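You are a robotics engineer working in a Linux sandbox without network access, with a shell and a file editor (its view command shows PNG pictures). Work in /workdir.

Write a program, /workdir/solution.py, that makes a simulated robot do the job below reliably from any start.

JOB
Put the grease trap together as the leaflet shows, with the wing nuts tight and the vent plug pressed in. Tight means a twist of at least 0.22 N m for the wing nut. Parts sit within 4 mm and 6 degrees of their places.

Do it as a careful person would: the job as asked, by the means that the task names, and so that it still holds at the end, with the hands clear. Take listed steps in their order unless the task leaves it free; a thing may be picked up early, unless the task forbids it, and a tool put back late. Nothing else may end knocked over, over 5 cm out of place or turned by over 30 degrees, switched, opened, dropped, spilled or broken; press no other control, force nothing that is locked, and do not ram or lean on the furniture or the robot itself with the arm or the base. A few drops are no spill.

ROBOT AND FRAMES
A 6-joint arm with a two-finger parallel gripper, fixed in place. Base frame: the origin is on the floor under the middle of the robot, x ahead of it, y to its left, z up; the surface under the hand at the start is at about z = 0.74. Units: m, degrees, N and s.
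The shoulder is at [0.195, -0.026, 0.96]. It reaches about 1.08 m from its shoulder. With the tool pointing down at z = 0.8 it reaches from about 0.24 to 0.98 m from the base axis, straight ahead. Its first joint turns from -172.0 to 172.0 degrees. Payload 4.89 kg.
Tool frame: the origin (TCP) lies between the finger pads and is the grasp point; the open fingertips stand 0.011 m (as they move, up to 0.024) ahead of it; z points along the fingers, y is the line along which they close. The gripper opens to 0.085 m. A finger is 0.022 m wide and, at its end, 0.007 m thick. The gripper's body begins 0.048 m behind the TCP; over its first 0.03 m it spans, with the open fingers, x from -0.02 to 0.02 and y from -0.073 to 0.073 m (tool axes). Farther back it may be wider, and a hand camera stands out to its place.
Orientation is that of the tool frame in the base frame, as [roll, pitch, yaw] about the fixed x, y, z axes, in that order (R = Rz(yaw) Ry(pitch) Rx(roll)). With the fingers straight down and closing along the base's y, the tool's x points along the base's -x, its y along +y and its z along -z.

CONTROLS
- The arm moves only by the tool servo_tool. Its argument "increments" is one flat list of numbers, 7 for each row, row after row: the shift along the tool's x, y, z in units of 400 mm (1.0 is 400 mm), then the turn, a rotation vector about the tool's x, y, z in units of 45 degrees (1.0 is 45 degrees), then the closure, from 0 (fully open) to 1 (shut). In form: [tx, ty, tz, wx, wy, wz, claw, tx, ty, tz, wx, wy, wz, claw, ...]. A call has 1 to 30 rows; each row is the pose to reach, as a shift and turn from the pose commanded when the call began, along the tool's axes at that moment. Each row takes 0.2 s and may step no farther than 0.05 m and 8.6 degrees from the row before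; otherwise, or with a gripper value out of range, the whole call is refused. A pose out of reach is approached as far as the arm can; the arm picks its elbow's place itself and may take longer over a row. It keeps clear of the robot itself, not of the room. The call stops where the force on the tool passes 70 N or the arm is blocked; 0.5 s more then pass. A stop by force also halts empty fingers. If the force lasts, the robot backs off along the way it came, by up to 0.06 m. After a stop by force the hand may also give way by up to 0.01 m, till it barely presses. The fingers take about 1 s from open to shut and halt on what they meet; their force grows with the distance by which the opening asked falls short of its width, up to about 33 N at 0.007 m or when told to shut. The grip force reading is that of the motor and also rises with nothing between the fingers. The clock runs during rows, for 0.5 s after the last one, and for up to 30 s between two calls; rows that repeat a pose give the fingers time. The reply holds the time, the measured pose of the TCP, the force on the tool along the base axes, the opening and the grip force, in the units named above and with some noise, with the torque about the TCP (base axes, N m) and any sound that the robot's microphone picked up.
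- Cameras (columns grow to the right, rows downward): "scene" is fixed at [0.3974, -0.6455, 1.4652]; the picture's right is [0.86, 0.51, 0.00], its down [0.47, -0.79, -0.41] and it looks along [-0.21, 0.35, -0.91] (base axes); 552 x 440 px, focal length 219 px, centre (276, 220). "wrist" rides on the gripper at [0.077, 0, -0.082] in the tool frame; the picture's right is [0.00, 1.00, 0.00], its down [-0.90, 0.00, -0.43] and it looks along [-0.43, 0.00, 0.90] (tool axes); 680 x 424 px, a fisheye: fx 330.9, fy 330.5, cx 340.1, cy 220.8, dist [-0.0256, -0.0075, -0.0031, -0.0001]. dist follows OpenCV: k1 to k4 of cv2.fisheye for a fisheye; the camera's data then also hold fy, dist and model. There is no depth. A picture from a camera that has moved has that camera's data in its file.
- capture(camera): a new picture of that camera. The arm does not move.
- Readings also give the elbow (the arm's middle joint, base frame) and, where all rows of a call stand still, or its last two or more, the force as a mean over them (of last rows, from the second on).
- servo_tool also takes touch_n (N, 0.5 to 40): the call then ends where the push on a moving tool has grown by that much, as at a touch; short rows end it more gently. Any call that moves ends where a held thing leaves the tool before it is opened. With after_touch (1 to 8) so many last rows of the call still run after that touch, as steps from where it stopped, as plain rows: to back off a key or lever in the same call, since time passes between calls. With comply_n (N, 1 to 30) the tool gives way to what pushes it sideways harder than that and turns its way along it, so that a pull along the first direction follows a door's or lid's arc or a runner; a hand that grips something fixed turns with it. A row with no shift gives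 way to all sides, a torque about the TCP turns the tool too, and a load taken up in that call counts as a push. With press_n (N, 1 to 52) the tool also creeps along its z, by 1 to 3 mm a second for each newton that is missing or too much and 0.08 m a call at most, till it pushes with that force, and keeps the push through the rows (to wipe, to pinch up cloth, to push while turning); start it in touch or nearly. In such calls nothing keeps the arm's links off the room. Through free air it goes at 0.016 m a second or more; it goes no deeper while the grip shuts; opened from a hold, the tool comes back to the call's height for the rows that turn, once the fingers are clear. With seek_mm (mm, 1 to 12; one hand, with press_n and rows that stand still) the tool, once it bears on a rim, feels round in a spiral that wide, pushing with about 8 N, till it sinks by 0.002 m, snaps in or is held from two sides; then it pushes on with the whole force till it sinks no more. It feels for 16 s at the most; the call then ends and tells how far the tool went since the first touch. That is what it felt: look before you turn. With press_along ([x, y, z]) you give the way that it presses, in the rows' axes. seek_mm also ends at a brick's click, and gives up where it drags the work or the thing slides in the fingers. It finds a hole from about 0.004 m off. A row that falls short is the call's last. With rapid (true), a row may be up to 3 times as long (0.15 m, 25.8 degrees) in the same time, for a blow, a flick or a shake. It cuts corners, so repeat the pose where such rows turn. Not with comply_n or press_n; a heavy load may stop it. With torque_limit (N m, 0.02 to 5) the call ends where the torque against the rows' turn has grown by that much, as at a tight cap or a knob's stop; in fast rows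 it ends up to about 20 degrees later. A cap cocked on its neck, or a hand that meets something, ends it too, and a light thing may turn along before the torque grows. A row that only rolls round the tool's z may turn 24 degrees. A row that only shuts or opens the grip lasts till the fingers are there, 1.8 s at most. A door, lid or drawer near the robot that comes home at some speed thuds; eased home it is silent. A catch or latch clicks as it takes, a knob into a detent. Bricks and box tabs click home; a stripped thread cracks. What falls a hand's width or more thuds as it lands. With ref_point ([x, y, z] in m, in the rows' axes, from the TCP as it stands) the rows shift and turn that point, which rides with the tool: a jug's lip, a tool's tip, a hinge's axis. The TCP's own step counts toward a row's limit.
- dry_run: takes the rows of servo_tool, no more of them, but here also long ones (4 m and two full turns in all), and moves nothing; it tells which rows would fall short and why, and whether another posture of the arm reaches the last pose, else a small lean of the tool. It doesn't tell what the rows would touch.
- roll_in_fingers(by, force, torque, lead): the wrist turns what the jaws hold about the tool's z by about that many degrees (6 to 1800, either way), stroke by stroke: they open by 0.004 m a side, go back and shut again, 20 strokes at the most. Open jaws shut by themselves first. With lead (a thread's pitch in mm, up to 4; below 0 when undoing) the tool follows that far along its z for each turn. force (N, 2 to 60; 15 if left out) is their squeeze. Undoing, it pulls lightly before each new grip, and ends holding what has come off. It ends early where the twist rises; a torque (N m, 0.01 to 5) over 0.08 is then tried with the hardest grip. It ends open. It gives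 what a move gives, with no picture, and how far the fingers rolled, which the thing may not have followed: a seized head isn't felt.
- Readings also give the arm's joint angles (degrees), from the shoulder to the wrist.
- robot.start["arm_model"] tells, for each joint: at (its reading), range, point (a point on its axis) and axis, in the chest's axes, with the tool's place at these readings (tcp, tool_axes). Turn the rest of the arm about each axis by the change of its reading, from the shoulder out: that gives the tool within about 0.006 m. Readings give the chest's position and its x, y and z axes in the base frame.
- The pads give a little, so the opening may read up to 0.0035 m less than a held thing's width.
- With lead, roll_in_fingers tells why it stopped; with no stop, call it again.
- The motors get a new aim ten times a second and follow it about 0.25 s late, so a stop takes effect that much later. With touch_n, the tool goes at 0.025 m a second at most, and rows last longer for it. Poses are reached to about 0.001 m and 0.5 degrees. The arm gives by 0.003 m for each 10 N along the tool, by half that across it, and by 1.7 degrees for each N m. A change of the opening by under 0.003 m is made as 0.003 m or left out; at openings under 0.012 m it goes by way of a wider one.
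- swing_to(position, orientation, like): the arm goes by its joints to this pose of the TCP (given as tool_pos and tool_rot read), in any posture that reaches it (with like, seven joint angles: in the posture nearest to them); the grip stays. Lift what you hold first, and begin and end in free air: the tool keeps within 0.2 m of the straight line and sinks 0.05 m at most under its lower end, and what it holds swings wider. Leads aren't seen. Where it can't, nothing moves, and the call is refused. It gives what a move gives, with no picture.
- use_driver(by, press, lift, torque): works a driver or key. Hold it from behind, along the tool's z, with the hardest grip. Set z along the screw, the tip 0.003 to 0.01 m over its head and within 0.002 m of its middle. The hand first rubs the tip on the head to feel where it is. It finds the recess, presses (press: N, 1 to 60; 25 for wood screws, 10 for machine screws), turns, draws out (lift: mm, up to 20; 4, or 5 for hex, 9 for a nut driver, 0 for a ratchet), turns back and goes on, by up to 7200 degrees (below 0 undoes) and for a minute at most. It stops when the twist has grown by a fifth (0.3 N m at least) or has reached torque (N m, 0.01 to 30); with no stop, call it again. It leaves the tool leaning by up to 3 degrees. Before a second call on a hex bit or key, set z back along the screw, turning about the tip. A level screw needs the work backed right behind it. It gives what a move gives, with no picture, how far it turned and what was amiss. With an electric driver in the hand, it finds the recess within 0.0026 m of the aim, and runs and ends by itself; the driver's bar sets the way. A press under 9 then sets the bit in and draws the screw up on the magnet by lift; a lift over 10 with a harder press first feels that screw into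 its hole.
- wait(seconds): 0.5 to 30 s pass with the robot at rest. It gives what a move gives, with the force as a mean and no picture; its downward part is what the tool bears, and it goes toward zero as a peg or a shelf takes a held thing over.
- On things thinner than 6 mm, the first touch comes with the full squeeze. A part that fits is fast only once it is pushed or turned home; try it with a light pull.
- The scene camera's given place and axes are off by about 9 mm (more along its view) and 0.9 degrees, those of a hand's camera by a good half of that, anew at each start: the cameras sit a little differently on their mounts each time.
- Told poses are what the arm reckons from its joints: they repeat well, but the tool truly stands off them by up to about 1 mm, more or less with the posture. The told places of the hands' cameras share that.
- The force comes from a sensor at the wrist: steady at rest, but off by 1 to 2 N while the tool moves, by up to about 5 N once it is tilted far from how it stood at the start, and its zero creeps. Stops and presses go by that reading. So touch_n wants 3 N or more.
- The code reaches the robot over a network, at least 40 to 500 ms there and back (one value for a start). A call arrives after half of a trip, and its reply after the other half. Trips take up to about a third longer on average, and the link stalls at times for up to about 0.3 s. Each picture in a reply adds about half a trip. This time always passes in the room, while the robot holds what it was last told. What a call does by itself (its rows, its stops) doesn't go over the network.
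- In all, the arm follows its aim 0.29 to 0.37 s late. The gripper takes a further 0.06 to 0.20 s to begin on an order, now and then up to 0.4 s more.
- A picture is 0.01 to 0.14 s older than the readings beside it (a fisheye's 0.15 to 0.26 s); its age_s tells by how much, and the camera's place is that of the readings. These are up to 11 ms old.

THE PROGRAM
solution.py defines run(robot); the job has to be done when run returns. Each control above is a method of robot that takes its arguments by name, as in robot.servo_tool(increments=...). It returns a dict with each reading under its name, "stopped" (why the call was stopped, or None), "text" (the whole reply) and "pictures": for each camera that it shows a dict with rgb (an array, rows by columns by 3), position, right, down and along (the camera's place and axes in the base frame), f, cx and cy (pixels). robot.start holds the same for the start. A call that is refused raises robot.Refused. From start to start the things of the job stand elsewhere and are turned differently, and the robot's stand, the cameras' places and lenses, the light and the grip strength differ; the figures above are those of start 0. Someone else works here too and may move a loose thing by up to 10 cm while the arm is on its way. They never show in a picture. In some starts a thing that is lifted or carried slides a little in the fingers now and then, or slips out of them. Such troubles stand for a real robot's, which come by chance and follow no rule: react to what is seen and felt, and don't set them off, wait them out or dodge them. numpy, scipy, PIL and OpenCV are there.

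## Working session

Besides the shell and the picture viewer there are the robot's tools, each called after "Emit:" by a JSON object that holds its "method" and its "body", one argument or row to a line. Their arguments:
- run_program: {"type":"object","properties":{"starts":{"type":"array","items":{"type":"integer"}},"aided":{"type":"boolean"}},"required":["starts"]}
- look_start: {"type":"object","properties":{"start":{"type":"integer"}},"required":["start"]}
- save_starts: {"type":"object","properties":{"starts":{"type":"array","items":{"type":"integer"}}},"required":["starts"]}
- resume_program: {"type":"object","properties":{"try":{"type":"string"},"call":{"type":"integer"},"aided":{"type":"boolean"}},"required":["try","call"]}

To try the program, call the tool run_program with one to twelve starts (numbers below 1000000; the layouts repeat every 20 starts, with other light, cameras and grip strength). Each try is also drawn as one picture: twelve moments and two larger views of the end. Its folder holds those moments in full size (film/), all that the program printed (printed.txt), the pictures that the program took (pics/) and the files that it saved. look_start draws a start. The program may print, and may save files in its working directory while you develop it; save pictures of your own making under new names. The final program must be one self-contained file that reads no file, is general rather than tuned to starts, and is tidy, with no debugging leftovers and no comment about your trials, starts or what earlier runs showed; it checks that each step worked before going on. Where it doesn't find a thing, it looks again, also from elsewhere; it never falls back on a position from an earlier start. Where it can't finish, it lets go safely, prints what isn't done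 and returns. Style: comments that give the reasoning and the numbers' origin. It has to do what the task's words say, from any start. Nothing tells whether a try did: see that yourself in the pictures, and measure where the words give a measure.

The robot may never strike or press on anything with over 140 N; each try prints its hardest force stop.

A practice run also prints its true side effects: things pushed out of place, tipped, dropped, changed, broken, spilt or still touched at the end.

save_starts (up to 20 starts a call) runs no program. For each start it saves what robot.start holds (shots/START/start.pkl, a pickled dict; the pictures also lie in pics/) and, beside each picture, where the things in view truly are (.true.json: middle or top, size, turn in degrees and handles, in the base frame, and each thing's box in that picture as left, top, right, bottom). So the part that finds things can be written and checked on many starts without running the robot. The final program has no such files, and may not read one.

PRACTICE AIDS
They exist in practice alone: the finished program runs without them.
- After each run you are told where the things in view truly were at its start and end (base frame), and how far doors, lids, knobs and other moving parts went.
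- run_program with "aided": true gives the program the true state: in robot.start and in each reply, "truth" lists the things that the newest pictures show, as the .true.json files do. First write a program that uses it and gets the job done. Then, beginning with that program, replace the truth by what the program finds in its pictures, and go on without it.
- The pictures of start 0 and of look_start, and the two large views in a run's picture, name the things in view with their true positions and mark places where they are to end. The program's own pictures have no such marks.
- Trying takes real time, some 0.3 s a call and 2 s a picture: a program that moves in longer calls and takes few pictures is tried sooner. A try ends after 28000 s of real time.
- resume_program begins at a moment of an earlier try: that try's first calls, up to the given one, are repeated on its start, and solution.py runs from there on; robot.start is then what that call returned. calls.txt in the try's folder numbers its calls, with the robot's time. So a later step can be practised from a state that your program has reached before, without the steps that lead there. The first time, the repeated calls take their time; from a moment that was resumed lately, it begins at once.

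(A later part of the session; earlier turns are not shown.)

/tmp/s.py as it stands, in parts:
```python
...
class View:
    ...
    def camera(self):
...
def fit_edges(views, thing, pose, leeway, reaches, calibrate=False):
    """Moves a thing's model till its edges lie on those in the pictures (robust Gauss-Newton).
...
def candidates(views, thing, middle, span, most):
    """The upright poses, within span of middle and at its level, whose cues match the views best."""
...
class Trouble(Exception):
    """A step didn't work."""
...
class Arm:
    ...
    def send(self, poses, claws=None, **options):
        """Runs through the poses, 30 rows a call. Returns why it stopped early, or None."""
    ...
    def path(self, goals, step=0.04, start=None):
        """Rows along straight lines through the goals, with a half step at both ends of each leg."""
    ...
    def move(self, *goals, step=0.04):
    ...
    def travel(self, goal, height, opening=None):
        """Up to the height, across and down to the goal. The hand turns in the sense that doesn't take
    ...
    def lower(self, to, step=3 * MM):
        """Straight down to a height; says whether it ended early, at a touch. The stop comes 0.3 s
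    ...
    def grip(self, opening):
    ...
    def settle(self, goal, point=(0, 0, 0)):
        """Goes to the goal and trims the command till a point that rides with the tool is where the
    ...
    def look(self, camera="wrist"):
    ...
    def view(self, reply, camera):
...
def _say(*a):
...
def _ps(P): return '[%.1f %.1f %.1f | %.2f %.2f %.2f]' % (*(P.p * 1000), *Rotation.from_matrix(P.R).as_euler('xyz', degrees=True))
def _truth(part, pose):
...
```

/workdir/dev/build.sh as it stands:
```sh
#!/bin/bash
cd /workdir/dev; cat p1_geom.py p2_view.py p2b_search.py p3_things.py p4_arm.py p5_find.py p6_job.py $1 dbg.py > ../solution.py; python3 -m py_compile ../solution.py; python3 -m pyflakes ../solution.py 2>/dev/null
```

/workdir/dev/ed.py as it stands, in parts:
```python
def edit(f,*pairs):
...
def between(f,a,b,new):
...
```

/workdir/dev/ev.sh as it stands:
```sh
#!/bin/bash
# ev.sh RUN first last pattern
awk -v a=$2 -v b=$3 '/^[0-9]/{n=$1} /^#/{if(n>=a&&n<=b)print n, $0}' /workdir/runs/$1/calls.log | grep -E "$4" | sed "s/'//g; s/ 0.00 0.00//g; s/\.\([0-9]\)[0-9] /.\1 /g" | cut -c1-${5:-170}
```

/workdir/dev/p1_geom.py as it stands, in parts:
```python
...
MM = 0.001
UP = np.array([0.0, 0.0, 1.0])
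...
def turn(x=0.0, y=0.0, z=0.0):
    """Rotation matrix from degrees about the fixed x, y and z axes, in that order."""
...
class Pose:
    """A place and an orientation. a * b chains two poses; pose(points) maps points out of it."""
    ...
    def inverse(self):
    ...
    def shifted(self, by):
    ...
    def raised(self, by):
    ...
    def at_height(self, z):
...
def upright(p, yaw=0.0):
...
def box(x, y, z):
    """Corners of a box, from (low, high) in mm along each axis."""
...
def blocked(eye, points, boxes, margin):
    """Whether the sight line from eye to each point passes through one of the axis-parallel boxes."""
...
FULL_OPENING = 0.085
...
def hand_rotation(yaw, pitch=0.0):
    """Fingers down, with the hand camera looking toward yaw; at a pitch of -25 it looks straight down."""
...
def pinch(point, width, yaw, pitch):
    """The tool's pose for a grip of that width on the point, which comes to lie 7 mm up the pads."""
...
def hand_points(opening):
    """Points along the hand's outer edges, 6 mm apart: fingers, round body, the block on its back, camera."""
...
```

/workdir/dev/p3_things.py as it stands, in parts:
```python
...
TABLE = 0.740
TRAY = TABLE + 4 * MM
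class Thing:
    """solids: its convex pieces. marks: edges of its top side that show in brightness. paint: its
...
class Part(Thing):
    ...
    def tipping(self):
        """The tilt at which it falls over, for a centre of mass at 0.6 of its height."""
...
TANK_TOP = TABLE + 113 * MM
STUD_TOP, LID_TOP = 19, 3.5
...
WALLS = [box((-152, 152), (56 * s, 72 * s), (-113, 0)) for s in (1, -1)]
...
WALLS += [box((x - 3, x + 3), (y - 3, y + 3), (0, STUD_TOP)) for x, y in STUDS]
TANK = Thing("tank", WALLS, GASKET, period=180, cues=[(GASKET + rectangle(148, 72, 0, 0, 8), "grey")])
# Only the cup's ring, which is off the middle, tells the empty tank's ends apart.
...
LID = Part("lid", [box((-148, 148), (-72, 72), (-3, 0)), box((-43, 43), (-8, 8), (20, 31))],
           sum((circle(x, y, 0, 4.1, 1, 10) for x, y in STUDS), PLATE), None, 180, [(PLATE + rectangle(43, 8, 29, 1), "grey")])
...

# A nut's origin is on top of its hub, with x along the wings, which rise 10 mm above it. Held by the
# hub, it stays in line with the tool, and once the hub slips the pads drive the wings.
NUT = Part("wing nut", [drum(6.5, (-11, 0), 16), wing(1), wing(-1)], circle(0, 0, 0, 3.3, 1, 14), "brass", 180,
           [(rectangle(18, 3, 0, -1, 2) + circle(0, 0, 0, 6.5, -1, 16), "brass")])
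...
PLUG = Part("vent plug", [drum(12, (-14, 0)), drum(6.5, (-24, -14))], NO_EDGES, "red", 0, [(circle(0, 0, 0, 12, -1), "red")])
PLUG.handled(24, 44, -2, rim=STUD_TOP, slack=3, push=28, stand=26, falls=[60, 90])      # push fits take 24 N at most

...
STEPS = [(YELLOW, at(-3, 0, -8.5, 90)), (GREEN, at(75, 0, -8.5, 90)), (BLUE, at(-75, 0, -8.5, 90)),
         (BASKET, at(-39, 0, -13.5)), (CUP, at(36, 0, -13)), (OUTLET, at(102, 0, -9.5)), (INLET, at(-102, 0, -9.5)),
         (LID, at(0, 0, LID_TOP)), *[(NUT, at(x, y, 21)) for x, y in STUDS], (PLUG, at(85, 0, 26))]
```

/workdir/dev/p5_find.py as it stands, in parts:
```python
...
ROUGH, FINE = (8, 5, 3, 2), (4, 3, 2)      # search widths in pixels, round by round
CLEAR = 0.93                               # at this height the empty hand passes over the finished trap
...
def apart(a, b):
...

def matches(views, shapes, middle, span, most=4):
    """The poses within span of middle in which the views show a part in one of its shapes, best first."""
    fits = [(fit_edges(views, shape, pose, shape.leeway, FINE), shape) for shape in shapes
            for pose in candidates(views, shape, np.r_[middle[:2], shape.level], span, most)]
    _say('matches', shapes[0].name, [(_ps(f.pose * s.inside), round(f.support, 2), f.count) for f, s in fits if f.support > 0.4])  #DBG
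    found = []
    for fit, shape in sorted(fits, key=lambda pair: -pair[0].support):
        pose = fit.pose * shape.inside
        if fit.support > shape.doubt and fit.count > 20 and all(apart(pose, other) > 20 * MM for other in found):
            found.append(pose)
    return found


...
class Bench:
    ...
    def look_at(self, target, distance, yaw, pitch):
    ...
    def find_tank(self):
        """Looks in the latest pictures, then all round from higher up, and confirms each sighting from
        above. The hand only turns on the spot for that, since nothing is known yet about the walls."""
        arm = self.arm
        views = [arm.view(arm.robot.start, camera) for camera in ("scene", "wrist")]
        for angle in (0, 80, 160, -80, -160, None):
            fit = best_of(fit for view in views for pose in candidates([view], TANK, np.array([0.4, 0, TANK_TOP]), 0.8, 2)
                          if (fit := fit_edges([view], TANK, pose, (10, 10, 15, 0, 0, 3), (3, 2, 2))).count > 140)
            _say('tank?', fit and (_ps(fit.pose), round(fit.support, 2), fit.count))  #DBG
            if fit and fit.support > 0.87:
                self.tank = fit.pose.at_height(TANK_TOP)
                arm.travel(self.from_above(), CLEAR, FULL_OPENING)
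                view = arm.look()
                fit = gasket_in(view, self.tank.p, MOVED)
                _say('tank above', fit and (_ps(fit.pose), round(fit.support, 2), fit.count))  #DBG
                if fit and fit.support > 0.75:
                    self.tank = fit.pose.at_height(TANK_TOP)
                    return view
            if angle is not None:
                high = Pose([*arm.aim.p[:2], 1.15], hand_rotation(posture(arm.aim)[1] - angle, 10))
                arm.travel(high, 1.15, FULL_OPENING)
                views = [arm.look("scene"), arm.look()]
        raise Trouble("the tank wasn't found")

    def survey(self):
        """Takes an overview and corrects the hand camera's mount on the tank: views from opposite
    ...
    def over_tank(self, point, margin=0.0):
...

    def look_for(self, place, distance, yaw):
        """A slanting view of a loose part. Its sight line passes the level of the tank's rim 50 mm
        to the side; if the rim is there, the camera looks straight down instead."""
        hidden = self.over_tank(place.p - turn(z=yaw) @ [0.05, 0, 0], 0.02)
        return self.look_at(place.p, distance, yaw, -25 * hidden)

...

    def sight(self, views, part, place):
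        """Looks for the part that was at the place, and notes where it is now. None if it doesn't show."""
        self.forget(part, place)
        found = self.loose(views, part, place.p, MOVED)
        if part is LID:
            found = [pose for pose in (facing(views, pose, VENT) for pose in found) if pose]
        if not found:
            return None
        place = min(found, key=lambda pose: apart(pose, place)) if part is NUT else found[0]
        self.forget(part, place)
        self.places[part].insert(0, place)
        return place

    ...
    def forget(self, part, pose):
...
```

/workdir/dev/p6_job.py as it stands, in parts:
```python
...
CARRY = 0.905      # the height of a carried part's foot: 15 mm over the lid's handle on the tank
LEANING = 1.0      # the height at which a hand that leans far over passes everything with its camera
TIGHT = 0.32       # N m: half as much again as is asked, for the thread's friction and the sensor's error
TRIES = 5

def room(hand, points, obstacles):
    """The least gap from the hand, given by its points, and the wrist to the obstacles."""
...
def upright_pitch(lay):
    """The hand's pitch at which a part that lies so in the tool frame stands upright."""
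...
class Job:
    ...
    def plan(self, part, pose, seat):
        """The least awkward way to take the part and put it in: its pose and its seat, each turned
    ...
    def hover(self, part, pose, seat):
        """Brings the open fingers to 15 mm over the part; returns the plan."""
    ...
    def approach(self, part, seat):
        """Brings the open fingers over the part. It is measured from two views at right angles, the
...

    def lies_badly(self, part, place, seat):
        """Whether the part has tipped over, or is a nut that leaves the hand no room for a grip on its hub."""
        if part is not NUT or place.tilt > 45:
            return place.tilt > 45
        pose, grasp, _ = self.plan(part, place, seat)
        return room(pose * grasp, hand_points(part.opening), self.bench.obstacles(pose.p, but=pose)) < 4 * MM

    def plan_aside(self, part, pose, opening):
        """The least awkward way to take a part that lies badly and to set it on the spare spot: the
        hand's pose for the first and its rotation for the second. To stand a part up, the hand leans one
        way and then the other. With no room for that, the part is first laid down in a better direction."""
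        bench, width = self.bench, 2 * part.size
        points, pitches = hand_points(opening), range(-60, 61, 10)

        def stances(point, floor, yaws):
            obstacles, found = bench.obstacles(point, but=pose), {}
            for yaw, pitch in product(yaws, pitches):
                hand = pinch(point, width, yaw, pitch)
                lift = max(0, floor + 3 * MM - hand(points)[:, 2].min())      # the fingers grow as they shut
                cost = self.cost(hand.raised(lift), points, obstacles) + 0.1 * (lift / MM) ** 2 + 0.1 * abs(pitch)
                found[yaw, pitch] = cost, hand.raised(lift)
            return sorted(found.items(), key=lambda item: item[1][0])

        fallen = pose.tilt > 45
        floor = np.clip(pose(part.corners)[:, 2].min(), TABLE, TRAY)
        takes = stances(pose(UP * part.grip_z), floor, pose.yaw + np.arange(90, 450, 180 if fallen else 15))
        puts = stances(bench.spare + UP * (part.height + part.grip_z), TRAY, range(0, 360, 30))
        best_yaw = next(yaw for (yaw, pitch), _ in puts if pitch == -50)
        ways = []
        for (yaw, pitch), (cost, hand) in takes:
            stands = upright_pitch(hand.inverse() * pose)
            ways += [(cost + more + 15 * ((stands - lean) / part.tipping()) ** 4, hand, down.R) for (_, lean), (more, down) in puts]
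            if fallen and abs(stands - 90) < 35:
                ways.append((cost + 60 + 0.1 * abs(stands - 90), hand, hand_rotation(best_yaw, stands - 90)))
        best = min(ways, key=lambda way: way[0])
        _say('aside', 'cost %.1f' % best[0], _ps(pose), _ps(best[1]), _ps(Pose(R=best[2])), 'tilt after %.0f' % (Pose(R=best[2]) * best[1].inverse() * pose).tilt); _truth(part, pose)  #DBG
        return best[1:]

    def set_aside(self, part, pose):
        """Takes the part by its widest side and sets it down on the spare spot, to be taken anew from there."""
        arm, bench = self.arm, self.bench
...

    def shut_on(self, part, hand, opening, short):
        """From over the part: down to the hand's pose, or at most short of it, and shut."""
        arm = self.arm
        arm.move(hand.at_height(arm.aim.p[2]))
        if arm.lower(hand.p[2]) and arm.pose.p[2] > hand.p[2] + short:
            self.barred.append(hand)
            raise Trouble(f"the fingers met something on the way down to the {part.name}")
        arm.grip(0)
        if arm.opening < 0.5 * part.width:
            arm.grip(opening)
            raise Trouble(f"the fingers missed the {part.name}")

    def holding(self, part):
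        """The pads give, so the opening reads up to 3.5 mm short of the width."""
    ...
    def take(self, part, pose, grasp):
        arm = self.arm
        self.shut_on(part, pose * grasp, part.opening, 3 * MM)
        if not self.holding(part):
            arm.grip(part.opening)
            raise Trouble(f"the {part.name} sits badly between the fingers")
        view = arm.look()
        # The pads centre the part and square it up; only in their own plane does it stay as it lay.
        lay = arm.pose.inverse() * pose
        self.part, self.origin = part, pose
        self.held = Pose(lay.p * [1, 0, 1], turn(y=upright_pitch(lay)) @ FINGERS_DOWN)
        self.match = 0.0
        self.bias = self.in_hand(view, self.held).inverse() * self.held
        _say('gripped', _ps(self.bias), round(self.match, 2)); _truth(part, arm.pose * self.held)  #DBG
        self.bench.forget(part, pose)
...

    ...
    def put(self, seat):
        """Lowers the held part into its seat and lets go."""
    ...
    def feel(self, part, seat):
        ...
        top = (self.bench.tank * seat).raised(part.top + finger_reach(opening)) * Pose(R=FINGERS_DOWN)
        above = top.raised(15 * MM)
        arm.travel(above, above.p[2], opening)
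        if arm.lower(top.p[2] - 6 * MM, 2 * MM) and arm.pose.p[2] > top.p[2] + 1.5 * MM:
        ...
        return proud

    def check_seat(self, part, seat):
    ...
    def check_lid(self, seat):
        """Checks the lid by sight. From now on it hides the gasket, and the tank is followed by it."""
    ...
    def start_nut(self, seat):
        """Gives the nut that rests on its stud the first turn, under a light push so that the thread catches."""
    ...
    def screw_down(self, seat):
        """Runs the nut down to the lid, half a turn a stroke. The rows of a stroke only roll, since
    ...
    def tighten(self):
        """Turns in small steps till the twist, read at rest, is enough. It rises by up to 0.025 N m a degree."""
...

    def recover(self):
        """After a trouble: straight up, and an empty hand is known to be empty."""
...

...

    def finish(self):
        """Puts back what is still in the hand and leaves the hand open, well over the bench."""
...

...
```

```bash
cd /workdir/dev; for f in p3_things p4_arm p5_find p6_job; do cp $f.py old/${f}_016.py; done; cat ed.py; cat > e7.py <<'EOF'
from ed import *
edit('p3_things.py',
('''TANK = Thing("tank", WALLS,''', '''HULL = [box((-126, 126), (-59, 59), (-113, 0)), box((-152, 152), (-72, 72), (-4, 0))]      # its body and its flange
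TANK = Thing("tank", WALLS,'''),
('falls=[60, 90])', 'falls=[60, 90, 180])'),
('''# A nut's origin is on top of its hub''', '''ON_LID = TANK_TOP + LID_TOP * MM

# A nut's origin is on top of its hub'''))
edit('p5_find.py',
('''def matches(views, shapes, middle, span, most=4):
    """The poses within span of middle in which the views show a part in one of its shapes, best first."""
    fits = [(fit_edges(views, shape, pose, shape.leeway, FINE), shape) for shape in shapes
            for pose in candidates(views, shape, np.r_[middle[:2], shape.level], span, most)]''',
'''def matches(views, shapes, middle, span, most=4, floor=TRAY):
    """The poses within span of middle in which the views show a part in one of its shapes, best first."""
    fits = [(fit_edges(views, shape, pose, shape.leeway, FINE), shape) for shape in shapes
            for pose in candidates(views, shape, np.r_[middle[:2], floor - TRAY + shape.level], span, most)]'''))
between('p5_find.py', '    def look_for(self', '    def sight(self', '''    def hides(self, view, point):
        back = self.tank.inverse()
        return blocked(back(view.camera.p), back(point[None]), HULL, 0)[0]

    def look_for(self, place, distance, yaw):
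        """A slanting view of a loose part. Its sight line passes the level of the tank's rim 50 mm to
        the side; if the rim is there, the camera looks straight down or, failing that, from elsewhere."""
        ways = [(yaw, 0, 0.05), (yaw, -25, 0)] + [(yaw + k, 0, 0.05) for k in sorted(range(-150, 181, 30), key=abs)]
        free = [way for way in ways if not self.over_tank(place.p - turn(z=way[0]) @ [way[2], 0, 0], 0.02)]
        return self.look_at(place.p, distance, *(free if free and place.p[2] < TANK_TOP else ways)[0][:2])

    def loose(self, views, part, middle, span):
        """Where such a part stands or lies beside the tank or else on its lid, best match first."""
        shapes = [part, *part.fallen]
        found = [pose for pose in matches(views, shapes, middle, span) if not all(self.hides(view, pose.p) for view in views)]
        if found or LID not in dict(self.fitted):
            return found
        taken = [self.tank * seat for other, seat in self.fitted if other is part]
        return [pose for pose in matches(views, shapes, middle, span, 8, ON_LID + MM)
                if self.over_tank(pose.p) and all(apart(pose, seat) > 15 * MM for seat in taken)]

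''')
between('p6_job.py', '    def lies_badly(self', '    def shut_on(self', '''    def lies_badly(self, part, place, seat):
        """Whether the part has tipped over, or is a small one that leaves the hand no room for its proper grip."""
        if part.long or place.tilt > 45:
            return place.tilt > 45
        pose, grasp, _ = self.plan(part, place, seat)
        return room(pose * grasp, hand_points(part.opening), self.bench.obstacles(pose.p, but=pose)) < 4 * MM

    def stances(self, part, pose, point, floor, yaws):
        """The ways for the hand to have the part's widest side at the point, as (cost, yaw, pitch, pose), best first."""
        points, obstacles = hand_points(2 * part.size + 16 * MM), self.bench.obstacles(point, but=pose)
        bulk = points[points[:, 2] < -10 * MM] if self.bench.under_flange(point) else points      # the fingertips fit under it
        found = []
        for yaw, pitch in product(yaws, range(-60, 61, 10)):
            hand = pinch(point, 2 * part.size, yaw, pitch)
            lift = max(0, floor + 3 * MM - hand(points)[:, 2].min())      # the fingers grow as they shut
            cost = self.cost(hand.raised(lift), bulk, obstacles) + 0.1 * (lift / MM) ** 2 + 0.1 * abs(pitch)
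            found.append((cost, yaw, pitch, hand.raised(lift)))
        return sorted(found, key=lambda way: way[0])

    def plan_aside(self, part, pose):
        """The least awkward way to take a part that lies badly and to set it on the spare spot: the
        hand's pose for the first and its rotation for the second. To stand a part up, the hand leans one
        way and then the other. With no room for that, the part is first laid down in a better direction,
        and a small one may be fetched there by any side."""
        spare, fallen = self.bench.spare, pose.tilt > 45
        floor = ON_LID if pose.p[2] > TANK_TOP else np.clip(pose(part.corners)[:, 2].min(), TABLE, TRAY)
        takes = self.stances(part, pose, pose(UP * part.grip_z), floor, pose.yaw + np.arange(90, 450, 180 if fallen else 15))
        puts = self.stances(part, pose, spare + UP * (part.height + part.grip_z), TRAY, range(0, 360, 30))
        best_yaw = next(yaw for _, yaw, pitch, _ in puts if pitch == -50)
        ways = []
        for cost, _, _, hand in takes:
            stands = upright_pitch(hand.inverse() * pose)
            ways += [(cost + more + 15 * ((stands - lean) / part.tipping()) ** 4, hand, down.R) for more, _, lean, down in puts]
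            if fallen and abs(stands - 90) < 35:
                ways.append((cost + 60 + 0.1 * abs(stands - 90), hand, hand_rotation(best_yaw, stands - 90)))
        if not part.long and apart(pose, Pose(spare)) > 30 * MM:
            cost, _, pitch, hand = self.stances(part, pose, pose(UP * (part.top - part.height) / 2), floor, range(0, 360, 15))[0]
            ways.append((cost + 80, hand, hand_rotation(best_yaw, pitch)))
        best = min(ways, key=lambda way: way[0])
        _say('aside', 'cost %.1f' % best[0], 'any' * (best is ways[-1]), _ps(pose), _ps(best[1]), _ps(Pose(R=best[2])), 'tilt after %.0f' % (Pose(R=best[2]) * best[1].inverse() * pose).tilt); _truth(part, pose)  #DBG
        return best[1:]

    def set_aside(self, part, pose):
        """Takes the part as it lies and sets it down on the spare spot, to be taken anew from there."""
        arm, bench = self.arm, self.bench
        opening = 2 * part.size + 16 * MM
        hand, R = self.plan_aside(part, pose)
        # To get under the flange, the leaning hand comes down farther back, and leaves that way.
        entry = hand.shifted(-hand.R[:, 2] * [60 * MM, 60 * MM, 0] * bench.under_flange(pose.p)).raised(30 * MM)
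        arm.travel(entry.at_height(LEANING), LEANING, opening)
        if arm.lower(entry.p[2]):
            self.barred.append(hand)
            raise Trouble(f"the hand has no room over the {part.name}")
        self.shut_on(part, hand, opening, 10 * MM)      # it may lie between the tray's clips
        bench.forget(part, pose)
        held = arm.pose.inverse() * pose
        corners = Pose(R=R)(held(part.corners))
        down = Pose(bench.spare - [*corners.mean(0)[:2], corners[:, 2].min()], R)
        bench.places[part].insert(0, down * held)
        arm.move(arm.aim.at_height(entry.p[2]), entry, step=5 * MM)
        arm.travel(down.at_height(LEANING), LEANING)
        arm.lower(down.p[2] - 5 * MM)
        arm.grip(opening)
        arm.move(arm.aim.at_height(LEANING))

''')
edit('p5_find.py',
('''    def hides(self, view, point):''', '''    def under_flange(self, point):
        """Whether fingers at the point would be there, in part."""
        return point[2] < TANK_TOP and self.over_tank(point, 25 * MM)

    def hides(self, view, point):'''))
edit('p6_job.py',
('TRIES = 5', 'TRIES = 8'),
('''        above = top.raised(15 * MM)
''', '''        above = top.at_height(max(top.p[2] + 15 * MM, arm.aim.p[2]))
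'''),
('''        arm = self.arm
        arm.settle(self.bench.tank * seat * NUT.grasp())      # a new grip, upright and on the stud's axis
        arm.grip(0)
''', '''        arm, hand = self.arm, self.bench.tank * seat * NUT.grasp()      # a new grip, upright and on the stud's axis
        arm.settle(hand.at_height(max(hand.p[2], arm.aim.p[2])))
        arm.lower(hand.p[2])
        arm.grip(0)
'''),
('''        self.part, self.origin = part, pose
''', '''        self.part, self.origin, self.turned = part, pose, 0.0
'''))
between('p6_job.py', '    def recover(self', '    def finish(self', '''    def recover(self, seat):
        """After a trouble: straight up, with open fingers unless they hold their part. Says whether
        the part was lost right over its seat; else it is looked for where it fell."""
        arm, part = self.arm, self.part
        landed = False
        if part and not self.holding(part):
            pose = arm.pose * self.held
            landed = apart(pose, self.bench.tank * seat) < 10 * MM
            self.bench.places[part].insert(0, upright([*pose.p[:2], part.level], pose.yaw))
            self.part = None
            arm.grip(part.opening)
        elif not part and arm.claw == 1 and arm.opening > 1.5 * MM:
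            arm.grip(min(FULL_OPENING, arm.opening + 15 * MM))
        arm.send(arm.path([arm.aim.at_height(max(arm.aim.p[2], CLEAR))], 0.01))
        return landed

    def install(self, part, seat):
        """One step of the leaflet. After a trouble it is taken up again from where the part then is."""
        placed, stuck, last = False, None, None
        for _ in range(TRIES):
            try:
                if not placed:
                    if not self.part:
                        pose, grasp, turned_seat = self.hover(part, stuck, seat) if stuck else self.approach(part, seat)
                        stuck = None
                        self.take(part, pose, grasp)
                    self.put(turned_seat)
                    placed = True
                if part is NUT:
                    if not self.turned:
                        self.start_nut(turned_seat)
                    self.screw_down(turned_seat)
                    self.tighten()
                else:
                    self.check_seat(part, turned_seat)
                if part is LID:
                    self.check_lid(seat)
                self.bench.fitted.append((part, seat))
                self.bench.forget(part, self.bench.tank * seat)
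                return
            except Missing:
                raise
            except Trouble as trouble:
                _say('TROUBLE', trouble)  #DBG
                last = trouble
                if isinstance(trouble, Astray):
                    placed, stuck = False, trouble.pose
                placed |= self.recover(seat)
        raise last

''')
EOF
python e7.py && ./build.sh
```

```text
def edit(f,*pairs):
    s=open(f).read()
    for a,b in pairs:
        assert s.count(a)==1,(f,s.count(a),a); s=s.replace(a,b)
    open(f,'w').write(s)
def between(f,a,b,new):
    s=open(f).read(); i=s.index(a); j=s.index(b,i); open(f,'w').write(s[:i]+new+s[j:])
```

```bash
cd /workdir/dev; cat > x4.py <<'EOF'

# practice only: lets go of parts on purpose, to try the recovery
DROPS = {'seat': 'baffle basket cup pipe lid', 'way': 'nut plug'}
_main = run
def run(robot):
    rng = np.random.default_rng(int(abs(robot.start['pictures']['wrist']['rgb'].sum()) % 100000))
    job = Job(robot); arm, bench = job.arm, job.bench
    state = {'armed': None}
    send = arm.send
    def drop(poses, k):
        part = job.part; o = 1 - min(FULL_OPENING, part.width + 14 * MM) / FULL_OPENING
        ps = poses[:k + 1] + (poses[k + 1:k + 4] + [poses[min(len(poses) - 1, k + 3)]] * 3)[:3]
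        send(ps + ps[-1:] * 2, [1] * k + [o] * (len(ps) + 2 - k)); send(ps[-1:] * 2, [1, 1])
        _say('DROP', part.name, state['armed'], _ps(bench.tank.inverse() * poses[k] * job.held)); state['armed'] = None
        return 'the held thing left the tool'
    def spy(poses, claws=None, **options):
        a = state['armed']
        if a and job.part and claws is None or a and job.part and set(claws) == {1}:
            seat = bench.tank * state['seat']; d = [apart(p * job.held, seat) for p in poses]
            if a[0] == 'way':
                total = apart(job.origin, seat)
                ks = [k for k in range(len(poses)) if d[k] < a[1] * total + 0.004]
                if ks: return drop(poses, ks[0])
            elif 'touch_n' in options and d[0] < 0.006:
                z = [(p * job.held).p[2] - seat.p[2] for p in poses]
                ks = [k for k in range(len(poses)) if z[k] < a[1]]
                if ks and a[1] > 0.01:
                    if ks[0] and send(poses[:ks[0]], **options): return 'touch'
                    return drop([poses[ks[0]]], 0)
        return send(poses, claws, **options)
    arm.send = spy
    try:
        bench.survey()
        for part, seat in STEPS:
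            kind = [k for k, v in DROPS.items() if part.name.split()[-1] in v]
            state['seat'] = seat
            state['armed'] = None if not kind else ('way', rng.uniform(-0.15, 0.7).clip(0, 1)) if kind[0] == 'way' else ('seat', rng.uniform(0.3, 1) * (CARRY + part.height - (bench.tank * seat).p[2]))
            try:
                job.install(part, seat); _say('DONE', part.name)
            except Trouble as e:
                _say('TROUBLE!!', part.name, e)
                if part not in (NUT, PLUG): break
            if part is NUT and state.get('nuts', 0) >= 0: state['nuts'] = state.get('nuts', 0) + 1
        job.finish()
    except robot.Refused as e: _say('REFUSED', e)
    arm.look(); _say('END', [(t['name'], t['centre'], t['tilt']) for t in _spy.truth or []])
EOF
sed -i 's/rng.uniform(-0.15, 0.7).clip(0, 1)/float(np.clip(rng.uniform(-0.15, 0.7), 0, 1))/' x4.py; ./build.sh x4.py
```

```text
(no output)
```

Emit:
{"method": "run_program", "body": {
  "starts": [64,65,66,68],
  "aided": true
}}

```text
start 64: the program ran to its end; ended at 300 s after 121 calls; force stops 1, the hardest at 72 N; side effects: none; picture: runs/017_start64/film.png
truly, at the start (base frame, m): grease trap tank middle [0.586, -0.273, 0.806], turned -5.0 degrees; blue baffle middle [0.719, -0.481, 0.791], turned 23.0 degrees; yellow baffle middle [0.608, -0.527, 0.791], turned 23.0 degrees; green baffle middle [0.664, -0.504, 0.791], turned 23.0 degrees; strainer basket middle [0.52, -0.537, 0.789], turned -67.0 degrees; skimming cup middle [0.561, -0.634, 0.776], turned -67.0 degrees; inlet pipe middle [0.752, -0.597, 0.771], turned -67.0 degrees; outlet pipe middle [0.673, -0.63, 0.786], turned -67.0 degrees; trap lid middle [0.569, 0.14, 0.771], turned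 32.0 degrees; wing nut middle [0.524, -0.072, 0.754], turned -149.0 degrees; wing nut middle [0.589, -0.013, 0.754], turned -69.0 degrees; wing nut middle [0.645, 0.008, 0.754], turned -69.0 degrees; wing nut middle [0.701, 0.03, 0.754], turned -69.0 degrees; vent plug middle [0.757, 0.052, 0.758], turned -69.0 degrees
truly, at the end (base frame, m): grease trap tank middle [0.586, -0.273, 0.806], turned -5.0 degrees; blue baffle middle [0.719, -0.481, 0.791], turned 23.0 degrees; yellow baffle middle [0.583, -0.278, 0.869], turned -5.0 degrees; green baffle middle [0.664, -0.504, 0.791], turned 23.0 degrees; strainer basket middle [0.52, -0.537, 0.789], turned -67.0 degrees; skimming cup middle [0.561, -0.634, 0.776], turned -67.0 degrees; inlet pipe middle [0.752, -0.597, 0.771], turned -67.0 degrees; outlet pipe middle [0.673, -0.63, 0.786], turned -67.0 degrees; trap lid middle [0.569, 0.14, 0.771], turned 32.0 degrees; wing nut middle [0.524, -0.072, 0.754], turned -149.0 degrees; wing nut middle [0.589, -0.013, 0.754], turned -69.0 degrees; wing nut middle [0.645, 0.008, 0.754], turned -69.0 degrees; wing nut middle [0.701, 0.03, 0.754], turned -69.0 degrees; vent plug middle [0.757, 0.052, 0.758], turned -69.0 degrees; grease trap parts tray middle [0.63, -0.567, 0.752], turned -67.0 degrees; grease trap leaflet middle [0.958, -0.239, 0.873], turned -93.0 degrees

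start 65: the program ran to its end; ended at 515 s after 271 calls; force stops 0; side effects: none; picture: runs/017_start65/film.png
truly, at the start (base frame, m): grease trap tank middle [0.646, -0.116, 0.806], turned 173.0 degrees; blue baffle middle [0.809, -0.357, 0.791], turned -2.0 degrees; yellow baffle middle [0.689, -0.352, 0.791], turned -2.0 degrees; green baffle middle [0.749, -0.355, 0.791], turned -2.0 degrees; strainer basket middle [0.605, -0.324, 0.789], turned -92.0 degrees; skimming cup middle [0.601, -0.429, 0.776], turned -92.0 degrees; inlet pipe middle [0.79, -0.476, 0.771], turned -92.0 degrees; outlet pipe middle [0.705, -0.473, 0.786], turned -92.0 degrees; trap lid middle [0.695, 0.346, 0.771], turned 67.0 degrees; wing nut middle [0.558, 0.048, 0.751], turned -116.0 degrees; wing nut middle [0.665, 0.13, 0.754], turned -90.0 degrees; wing nut middle [0.725, 0.13, 0.754], turned -90.0 degrees; wing nut middle [0.785, 0.13, 0.754], turned -90.0 degrees; vent plug middle [0.845, 0.13, 0.758], turned -90.0 degrees; grease trap parts tray middle [0.725, 0.21, 0.748], turned -90.0 degrees
truly, at the end (base frame, m): grease trap tank middle [0.646, -0.116, 0.806], turned 173.0 degrees; blue baffle middle [0.81, -0.331, 0.797], turned -3.0 degrees; yellow baffle middle [0.649, -0.117, 0.797], turned -7.0 degrees; green baffle middle [0.571, -0.108, 0.797], turned -7.0 degrees; strainer basket middle [0.605, -0.324, 0.789], turned -92.0 degrees; skimming cup middle [0.601, -0.429, 0.776], turned -92.0 degrees; inlet pipe middle [0.79, -0.476, 0.771], turned -92.0 degrees; outlet pipe middle [0.705, -0.473, 0.786], turned -92.0 degrees; wing nut middle [0.665, 0.13, 0.754], turned -90.0 degrees; grease trap parts tray middle [0.693,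 -0.398, 0.752], turned -92.0 degrees; grease trap leaflet middle [1.024, -0.138, 0.873], turned -90.0 degrees

start 66: the program ran to its end; ended at 2615 s after 905 calls; force stops 0; side effects: none; picture: runs/017_start66/film.png
truly, at the start (base frame, m): grease trap tank middle [0.456, 0.483, 0.806], turned 40.0 degrees; blue baffle middle [0.707, 0.372, 0.791], turned 51.0 degrees; yellow baffle middle [0.631, 0.279, 0.791], turned 51.0 degrees; green baffle middle [0.669, 0.325, 0.791], turned 51.0 degrees; strainer basket middle [0.557, 0.229, 0.789], turned -39.0 degrees; skimming cup middle [0.639, 0.163, 0.776], turned -39.0 degrees; inlet pipe middle [0.79, 0.284, 0.771], turned -39.0 degrees; outlet pipe middle [0.736, 0.219, 0.786], turned -39.0 degrees; trap lid middle [0.296, 0.835, 0.768], turned 42.0 degrees; wing nut middle [0.235, 0.382, 0.751], turned -144.0 degrees; wing nut middle [0.283, 0.641, 0.754], turned -47.0 degrees; wing nut middle [0.327, 0.681, 0.754], turned -47.0 degrees; wing nut middle [0.371, 0.722, 0.754], turned -47.0 degrees; vent plug middle [0.415, 0.763, 0.758], turned -47.0 degrees
truly, at the end (base frame, m): grease trap tank middle [0.455, 0.483, 0.806], turned 40.0 degrees; trap lid middle [0.455, 0.483, 0.871], turned 41.0 degrees; wing nut middle [0.381, 0.357, 0.867], turned -83.0 degrees; wing nut middle [0.591, 0.536, 0.867], turned -89.0 degrees; wing nut middle [0.529, 0.609, 0.867], turned -91.0 degrees; wing nut middle [0.319, 0.43, 0.867], turned 96.0 degrees; vent plug middle [0.519, 0.539, 0.867], turned 141.0 degrees; grease trap leaflet middle [0.743, 0.637, 0.873], turned -44.0 degrees; grease trap parts tray middle [0.272, 0.74, 0.748], turned -47.0 degrees; grease trap parts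 tray middle [0.669, 0.254, 0.752], turned -39.0 degrees

start 68: the program ran to its end; ended at 1871 s after 664 calls; force stops 0; side effects: none; picture: runs/017_start68/film.png
truly, at the start (base frame, m): grease trap tank middle [0.638, -0.103, 0.806], turned -38.0 degrees; blue baffle middle [0.817, -0.405, 0.791], turned -4.0 degrees; yellow baffle middle [0.698, -0.396, 0.791], turned -4.0 degrees; green baffle middle [0.758, -0.4, 0.791], turned -4.0 degrees; strainer basket middle [0.615, -0.364, 0.789], turned -94.0 degrees; skimming cup middle [0.607, -0.469, 0.776], turned -94.0 degrees; inlet pipe middle [0.793, -0.523, 0.771], turned -94.0 degrees; outlet pipe middle [0.708, -0.517, 0.786], turned -94.0 degrees; trap lid middle [0.814, 0.304, 0.771], turned -5.0 degrees; wing nut middle [0.5, 0.159, 0.751], turned -143.0 degrees; wing nut middle [0.665, 0.13, 0.754], turned -90.0 degrees; wing nut middle [0.725, 0.13, 0.754], turned -90.0 degrees; wing nut middle [0.785, 0.13, 0.754], turned -90.0 degrees; vent plug middle [0.845, 0.13, 0.758], turned -90.0 degrees; grease trap parts tray middle [0.699, -0.441, 0.752], turned -94.0 degrees
truly, at the end (base frame, m): grease trap tank middle [0.638, -0.103, 0.806], turned -38.0 degrees; trap lid middle [0.639, -0.104, 0.871], turned -39.0 degrees; wing nut middle [0.716, -0.227, 0.867], turned -141.0 degrees; wing nut middle [0.776, -0.151, 0.867], turned 13.0 degrees; wing nut middle [0.559, 0.02, 0.867], turned 46.0 degrees; wing nut middle [0.5, -0.056, 0.867], turned 50.0 degrees; vent plug middle [0.705, -0.157, 0.867], turned -89.0 degrees; grease trap leaflet middle [1.003, -0.112, 0.873], turned -88.0 degrees; grease trap parts tray middle [0.699, -0.441, 0.752], turned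 -94.0 degrees
```

```bash
cd /workdir/dev; for r in 017_start64 017_start65 017_start66 017_start68; do echo "== $r"; ./ev.sh $r 0 2000 "DROP|TROUBLE|DONE|aside|feel" 190; done
```

```text
== 017_start64
29 # DROP yellow baffle (seat, (0.1322601915385772)) [-3.0 -0.0 123.0 | -0.0 0.0 -90.00]
44 # TROUBLE the yellow baffle didnt go into its place
49 # feel yellow baffle 49.9
49 # TROUBLE the yellow baffle isnt seated
67 # TROUBLE the yellow baffle didnt go into its place
76 # TROUBLE the yellow baffle didnt go into its place
85 # TROUBLE the yellow baffle didnt go into its place
94 # TROUBLE the yellow baffle didnt go into its place
104 # TROUBLE the yellow baffle didnt go into its place
114 # TROUBLE the yellow baffle didnt go into its place
115 # TROUBLE!! yellow baffle the yellow baffle didnt go into its place
== 017_start65
28 # DROP yellow baffle (seat, (0.15179543972664902)) [-3.0 -0.0 139.0 | -0.0 -0.0 90.00]
33 # TROUBLE the yellow baffle didnt go into its place
38 # feel yellow baffle 0.0
38 # DONE yellow baffle
53 # DROP green baffle (seat, (0.11460293223079134)) [75.0 0.0 99.0 | 0.0 -0.0 90.00]
58 # TROUBLE the green baffle didnt go into its place
63 # feel green baffle 0.1
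63 # DONE green baffle
82 # DROP blue baffle (seat, (0.10784537480516615)) [-74.8 1.5 97.0 | -0.1 -0.2 90.01]
98 # TROUBLE the blue baffle didnt go into its place
122 # TROUBLE the blue baffle didnt go into its place
144 # TROUBLE the blue baffle didnt go into its place
169 # TROUBLE the blue baffle didnt go into its place
195 # TROUBLE the blue baffle didnt go into its place
220 # TROUBLE the blue baffle didnt go into its place
241 # TROUBLE the blue baffle didnt go into its place
264 # TROUBLE the blue baffle didnt go into its place
265 # TROUBLE!! blue baffle the blue baffle didnt go into its place
== 017_start66
32 # DROP yellow baffle (seat, (0.05704915279845557)) [-3.0 0.0 46.7 | -90.00]
32 # TROUBLE the yellow baffle didnt go into its place
37 # feel yellow baffle 0.3
37 # DONE yellow baffle
55 # DROP green baffle (seat, (0.09637805589959951)) [75.0 -0.0 85.6 | -90.00]
55 # TROUBLE the green baffle didnt go into its place
60 # feel green baffle 0.2
60 # DONE green baffle
75 # DROP blue baffle (seat, (0.12041382962885264)) [-75.0 0.0 107.0 | 0.0 -0.0 -90.00]
79 # TROUBLE the blue baffle didnt go into its place
84 # feel blue baffle 0.2
84 # DONE blue baffle
100 # DROP strainer basket (seat, (0.08253811695336079)) [-39.0 -0.0 64.7 | -0.00]
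100 # TROUBLE the strainer basket didnt go into its place
105 # feel strainer basket 0.8
105 # DONE strainer basket
119 # DROP skimming cup (seat, (0.12225083720344054)) [36.0 0.1 107.2 | -0.00]
119 # TROUBLE the skimming cup didnt go into its place
124 # feel skimming cup 0.2
124 # DONE skimming cup
142 # DROP outlet pipe (seat, (0.05704807711597831)) [102.0 -0.0 44.8 | 0.0 -0.0 -0.00]
142 # TROUBLE the outlet pipe didnt go into its place
147 # feel outlet pipe 0.5
147 # DONE outlet pipe
162 # DROP inlet pipe (seat, (0.08312284703591805)) [-102.0 0.0 57.2 | -0.00]
162 # TROUBLE the inlet pipe didnt go into its place
167 # feel inlet pipe 0.4
167 # DONE inlet pipe
182 # DROP lid (seat, (0.032724520759805316)) [-0.0 0.0 33.3 | -0.0 0.0 -0.00]
182 # TROUBLE the lid didnt go into its place
186 # feel lid 0.4
188 # DONE lid
199 # DROP wing nut (way, 0.24663465397702158) [111.0 94.2 63.0 | 0.0 -0.0 90.63]
199 # TROUBLE the arm was stopped: the held thing left the tool
204 # TROUBLE the wing nut isnt on its stud
210 # aside cost 87.0 any [489.8 663.9 746.8 | 105.1 0.4 140.23] [485.6 667.3 766.4 | 180.0 20.0 135.00] [0.0 0.0 0.0 | 180.0 20.0 90.00] tilt after 105
229 # aside cost 51.5  [564.0 232.6 751.0 | 104.0 -0.2 98.40] [574.1 234.1 769.7 | 180.0 -40.0 -171.60] [0.0 0.0 0.0 | 180.0 40.0 180.00] tilt after 24
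293 # DONE wing nut
304 # DROP wing nut (way, 0.23983428617750333) [-117.6 4.3 63.0 | -0.0 0.0 90.44]
304 # TROUBLE the arm was stopped: the held thing left the tool
309 # TROUBLE the wing nut isnt on its stud
359 # DONE wing nut
372 # DROP wing nut (way, 0.24353839868711516) [128.9 5.3 63.0 | -0.0 -0.0 90.44]
372 # TROUBLE the arm was stopped: the held thing left the tool
377 # TROUBLE the wing nut isnt on its stud
452 # DONE wing nut
476 # aside cost 2.8  [525.7 584.4 868.3 | 159.72] [525.7 584.4 884.2 | 180.0 0.0 -125.28] [0.0 0.0 0.0 | 180.0 0.0 180.00] tilt after 0
502 # DROP wing nut (way, 0.5833151652883819) [-109.0 -135.0 63.0 | 0.0 0.0 -32.12]
502 # TROUBLE the arm was stopped: the held thing left the tool
520 # aside cost 14.3  [460.4 147.0 746.7 | 86.2 0.1 3.16] [460.8 139.0 766.1 | -180.0 -30.0 93.16] [0.0 0.0 0.0 | 180.0 40.0 180.00] tilt after 16
583 # DONE wing nut
594 # DROP vent plug (way, 0.5236368510135195) [117.5 119.2 76.0 | 0.0 0.0 9.74]
594 # TROUBLE the arm was stopped: the held thing left the tool
600 # aside cost 7.6  [502.7 679.3 756.2 | 61.3 -0.0 136.36] [505.5 682.2 771.2 | 180.0 -20.0 -133.64] [0.0 0.0 0.0 | 180.0 30.0 180.00] tilt after 11
603 # TROUBLE the hand has no room over the vent plug
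608 # aside cost 37.5  [502.2 678.9 757.3 | 60.3 -0.0 136.28] [505.0 681.8 772.3 | -180.0 -20.0 -133.72] [0.0 0.0 0.0 | 180.0 30.0 180.00] tilt after 10
611 # TROUBLE the hand has no room over the vent plug
616 # aside cost 67.4  [502.2 678.7 757.4 | 59.6 0.0 136.44] [505.0 681.7 772.3 | -180.0 -20.0 -133.56] [0.0 0.0 0.0 | 180.0 30.0 180.00] tilt after 10
619 # TROUBLE the hand has no room over the vent plug
624 # aside cost 84.4 any [502.3 678.6 757.3 | 59.6 0.0 136.24] [491.1 675.3 767.8 | 180.0 20.0 135.00] [0.0 0.0 0.0 | 180.0 20.0 90.00] tilt after 60
715 # TROUBLE the vent plug couldnt be made out from near by
752 # aside cost 4.6  [565.4 247.5 763.1 | 46.8 -1.0 85.34] [569.8 247.2 777.7 | 180.0 -20.0 175.34] [0.0 0.0 0.0 | 180.0 20.0 180.00] tilt after 7
818 # aside cost 4.6  [572.7 226.8 763.3 | 47.3 -0.8 86.44] [577.1 226.5 777.9 | 180.0 -20.0 176.44] [0.0 0.0 0.0 | 180.0 20.0 180.00] tilt after 7
826 # TROUBLE the arm was stopped: stopped in row 9: the held thing left the tool; the commanded pose is now the measured one
831 # aside cost 7.4  [602.2 223.2 758.0 | 72.5 -0.5 -87.78] [593.2 222.9 770.4 | -180.0 40.0 -177.78] [0.0 0.0 0.0 | 180.0 -20.0 180.00] tilt after 13
849 # aside cost 6.8  [532.5 229.3 762.9 | 69.3 -0.7 -91.57] [523.5 229.6 775.2 | 180.0 40.0 178.43] [0.0 0.0 0.0 | 180.0 -20.0 180.00] tilt after 9
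867 # aside cost 9.6  [529.3 225.8 757.5 | 86.9 0.0 -90.75] [520.4 225.9 771.2 | 180.0 40.0 179.25] [0.0 0.0 0.0 | -180.0 -40.0 -90.00] tilt after 7
903 # feel vent plug 0.1
903 # DONE vent plug
== 017_start68
30 # DROP yellow baffle (seat, (0.11790974163699436)) [-3.0 0.0 107.0 | -0.0 0.0 90.00]
35 # TROUBLE the yellow baffle didnt go into its place
40 # feel yellow baffle 0.4
40 # DONE yellow baffle
60 # DROP green baffle (seat, (0.08269893332973927)) [74.6 0.0 73.5 | 90.00]
60 # TROUBLE the green baffle didnt go into its place
65 # feel green baffle 0.3
65 # DONE green baffle
81 # DROP blue baffle (seat, (0.11813631306550705)) [-75.0 -0.0 107.0 | 90.00]
85 # TROUBLE the blue baffle didnt go into its place
90 # feel blue baffle 0.4
90 # DONE blue baffle
105 # DROP strainer basket (seat, (0.05460932282603003)) [-39.0 -0.0 39.0 | -0.0 -0.0 0.00]
105 # TROUBLE the strainer basket didnt go into its place
110 # feel strainer basket 0.9
110 # DONE strainer basket
128 # DROP skimming cup (seat, (0.041304892173044686)) [36.0 0.0 25.9 | -0.0 -0.0 -0.00]
128 # TROUBLE the skimming cup didnt go into its place
133 # feel skimming cup 0.3
133 # DONE skimming cup
148 # DROP outlet pipe (seat, (0.12944128904472518)) [102.0 0.0 106.7 | -0.0 -0.0 -0.00]
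148 # TROUBLE the outlet pipe didnt go into its place
153 # feel outlet pipe 0.8
153 # DONE outlet pipe
168 # DROP inlet pipe (seat, (0.05813055085684593)) [-102.0 0.0 37.7 | -0.0 -0.0 -0.00]
168 # TROUBLE the inlet pipe didnt go into its place
173 # feel inlet pipe 0.6
173 # DONE inlet pipe
188 # DROP lid (seat, (0.042870124908124)) [0.1 0.0 33.2 | -0.00]
188 # TROUBLE the lid didnt go into its place
192 # feel lid 0.5
194 # DONE lid
207 # DROP wing nut (way, 0.06210669477944905) [132.1 53.3 63.0 | -0.0 -0.0 86.07]
207 # TROUBLE the arm was stopped: the held thing left the tool
212 # TROUBLE the wing nut isnt on its stud
268 # DONE wing nut
281 # DROP wing nut (way, 0.0) [-138.0 -48.0 63.0 | 90.00]
281 # TROUBLE the arm was stopped: the held thing left the tool
288 # TROUBLE the wing nut isnt on its stud
339 # DONE wing nut
350 # TROUBLE the arm was stopped: stopped in row 6: the held thing left the tool; the commanded pose is now the measured one
365 # DROP wing nut (way, 0.0) [138.0 -48.0 63.0 | 90.00]
365 # TROUBLE the arm was stopped: the held thing left the tool
370 # TROUBLE the wing nut isnt on its stud
421 # DONE wing nut
445 # aside cost 88.6 any [831.3 -115.1 746.6 | 86.6 -0.0 -104.44] [835.6 -111.4 765.9 | 180.0 20.0 45.00] [0.0 0.0 0.0 | 180.0 20.0 30.00] tilt after 87
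464 # aside cost 15.6  [615.5 -356.0 751.3 | 103.1 -0.5 -127.81] [609.2 -351.2 770.1 | 180.0 30.0 142.19] [0.0 0.0 0.0 | 180.0 -60.0 30.00] tilt after 13
491 # DROP wing nut (way, 0.0) [-138.0 48.0 63.0 | 120.00]
491 # TROUBLE the arm was stopped: the held thing left the tool
496 # TROUBLE the wing nut isnt on its stud
501 # aside cost 27.4  [581.1 -1.3 863.7 | 91.9 -0.0 24.76] [583.4 -6.2 882.4 | 180.0 20.0 -65.24] [0.0 0.0 0.0 | 180.0 -60.0 30.00] tilt after 12
562 # DONE wing nut
573 # DROP vent plug (way, 0.4935495065071407) [56.0 136.3 76.0 | -0.0 -0.0 16.69]
573 # TROUBLE the arm was stopped: the held thing left the tool
587 # aside cost 89.0 any [727.6 -79.0 740.3 | -171.0 0.0 -124.83] [732.6 -66.7 765.8 | -180.0 -50.0 -120.00] [0.0 0.0 0.0 | 180.0 -50.0 30.00] tilt after 171
607 # aside cost 121.6  [615.0 -365.5 744.1 | -172.8 -0.2 -120.06] [626.0 -371.8 768.4 | 180.0 -50.0 149.94] [0.0 0.0 0.0 | 180.0 32.8 30.00] tilt after 90
626 # aside cost 11.3  [604.0 -369.9 755.9 | 91.6 0.0 -59.63] [596.3 -374.4 771.1 | 180.0 -40.0 30.37] [0.0 0.0 0.0 | 180.0 40.0 120.00] tilt after 12
662 # feel vent plug 0.2
662 # DONE vent plug
```

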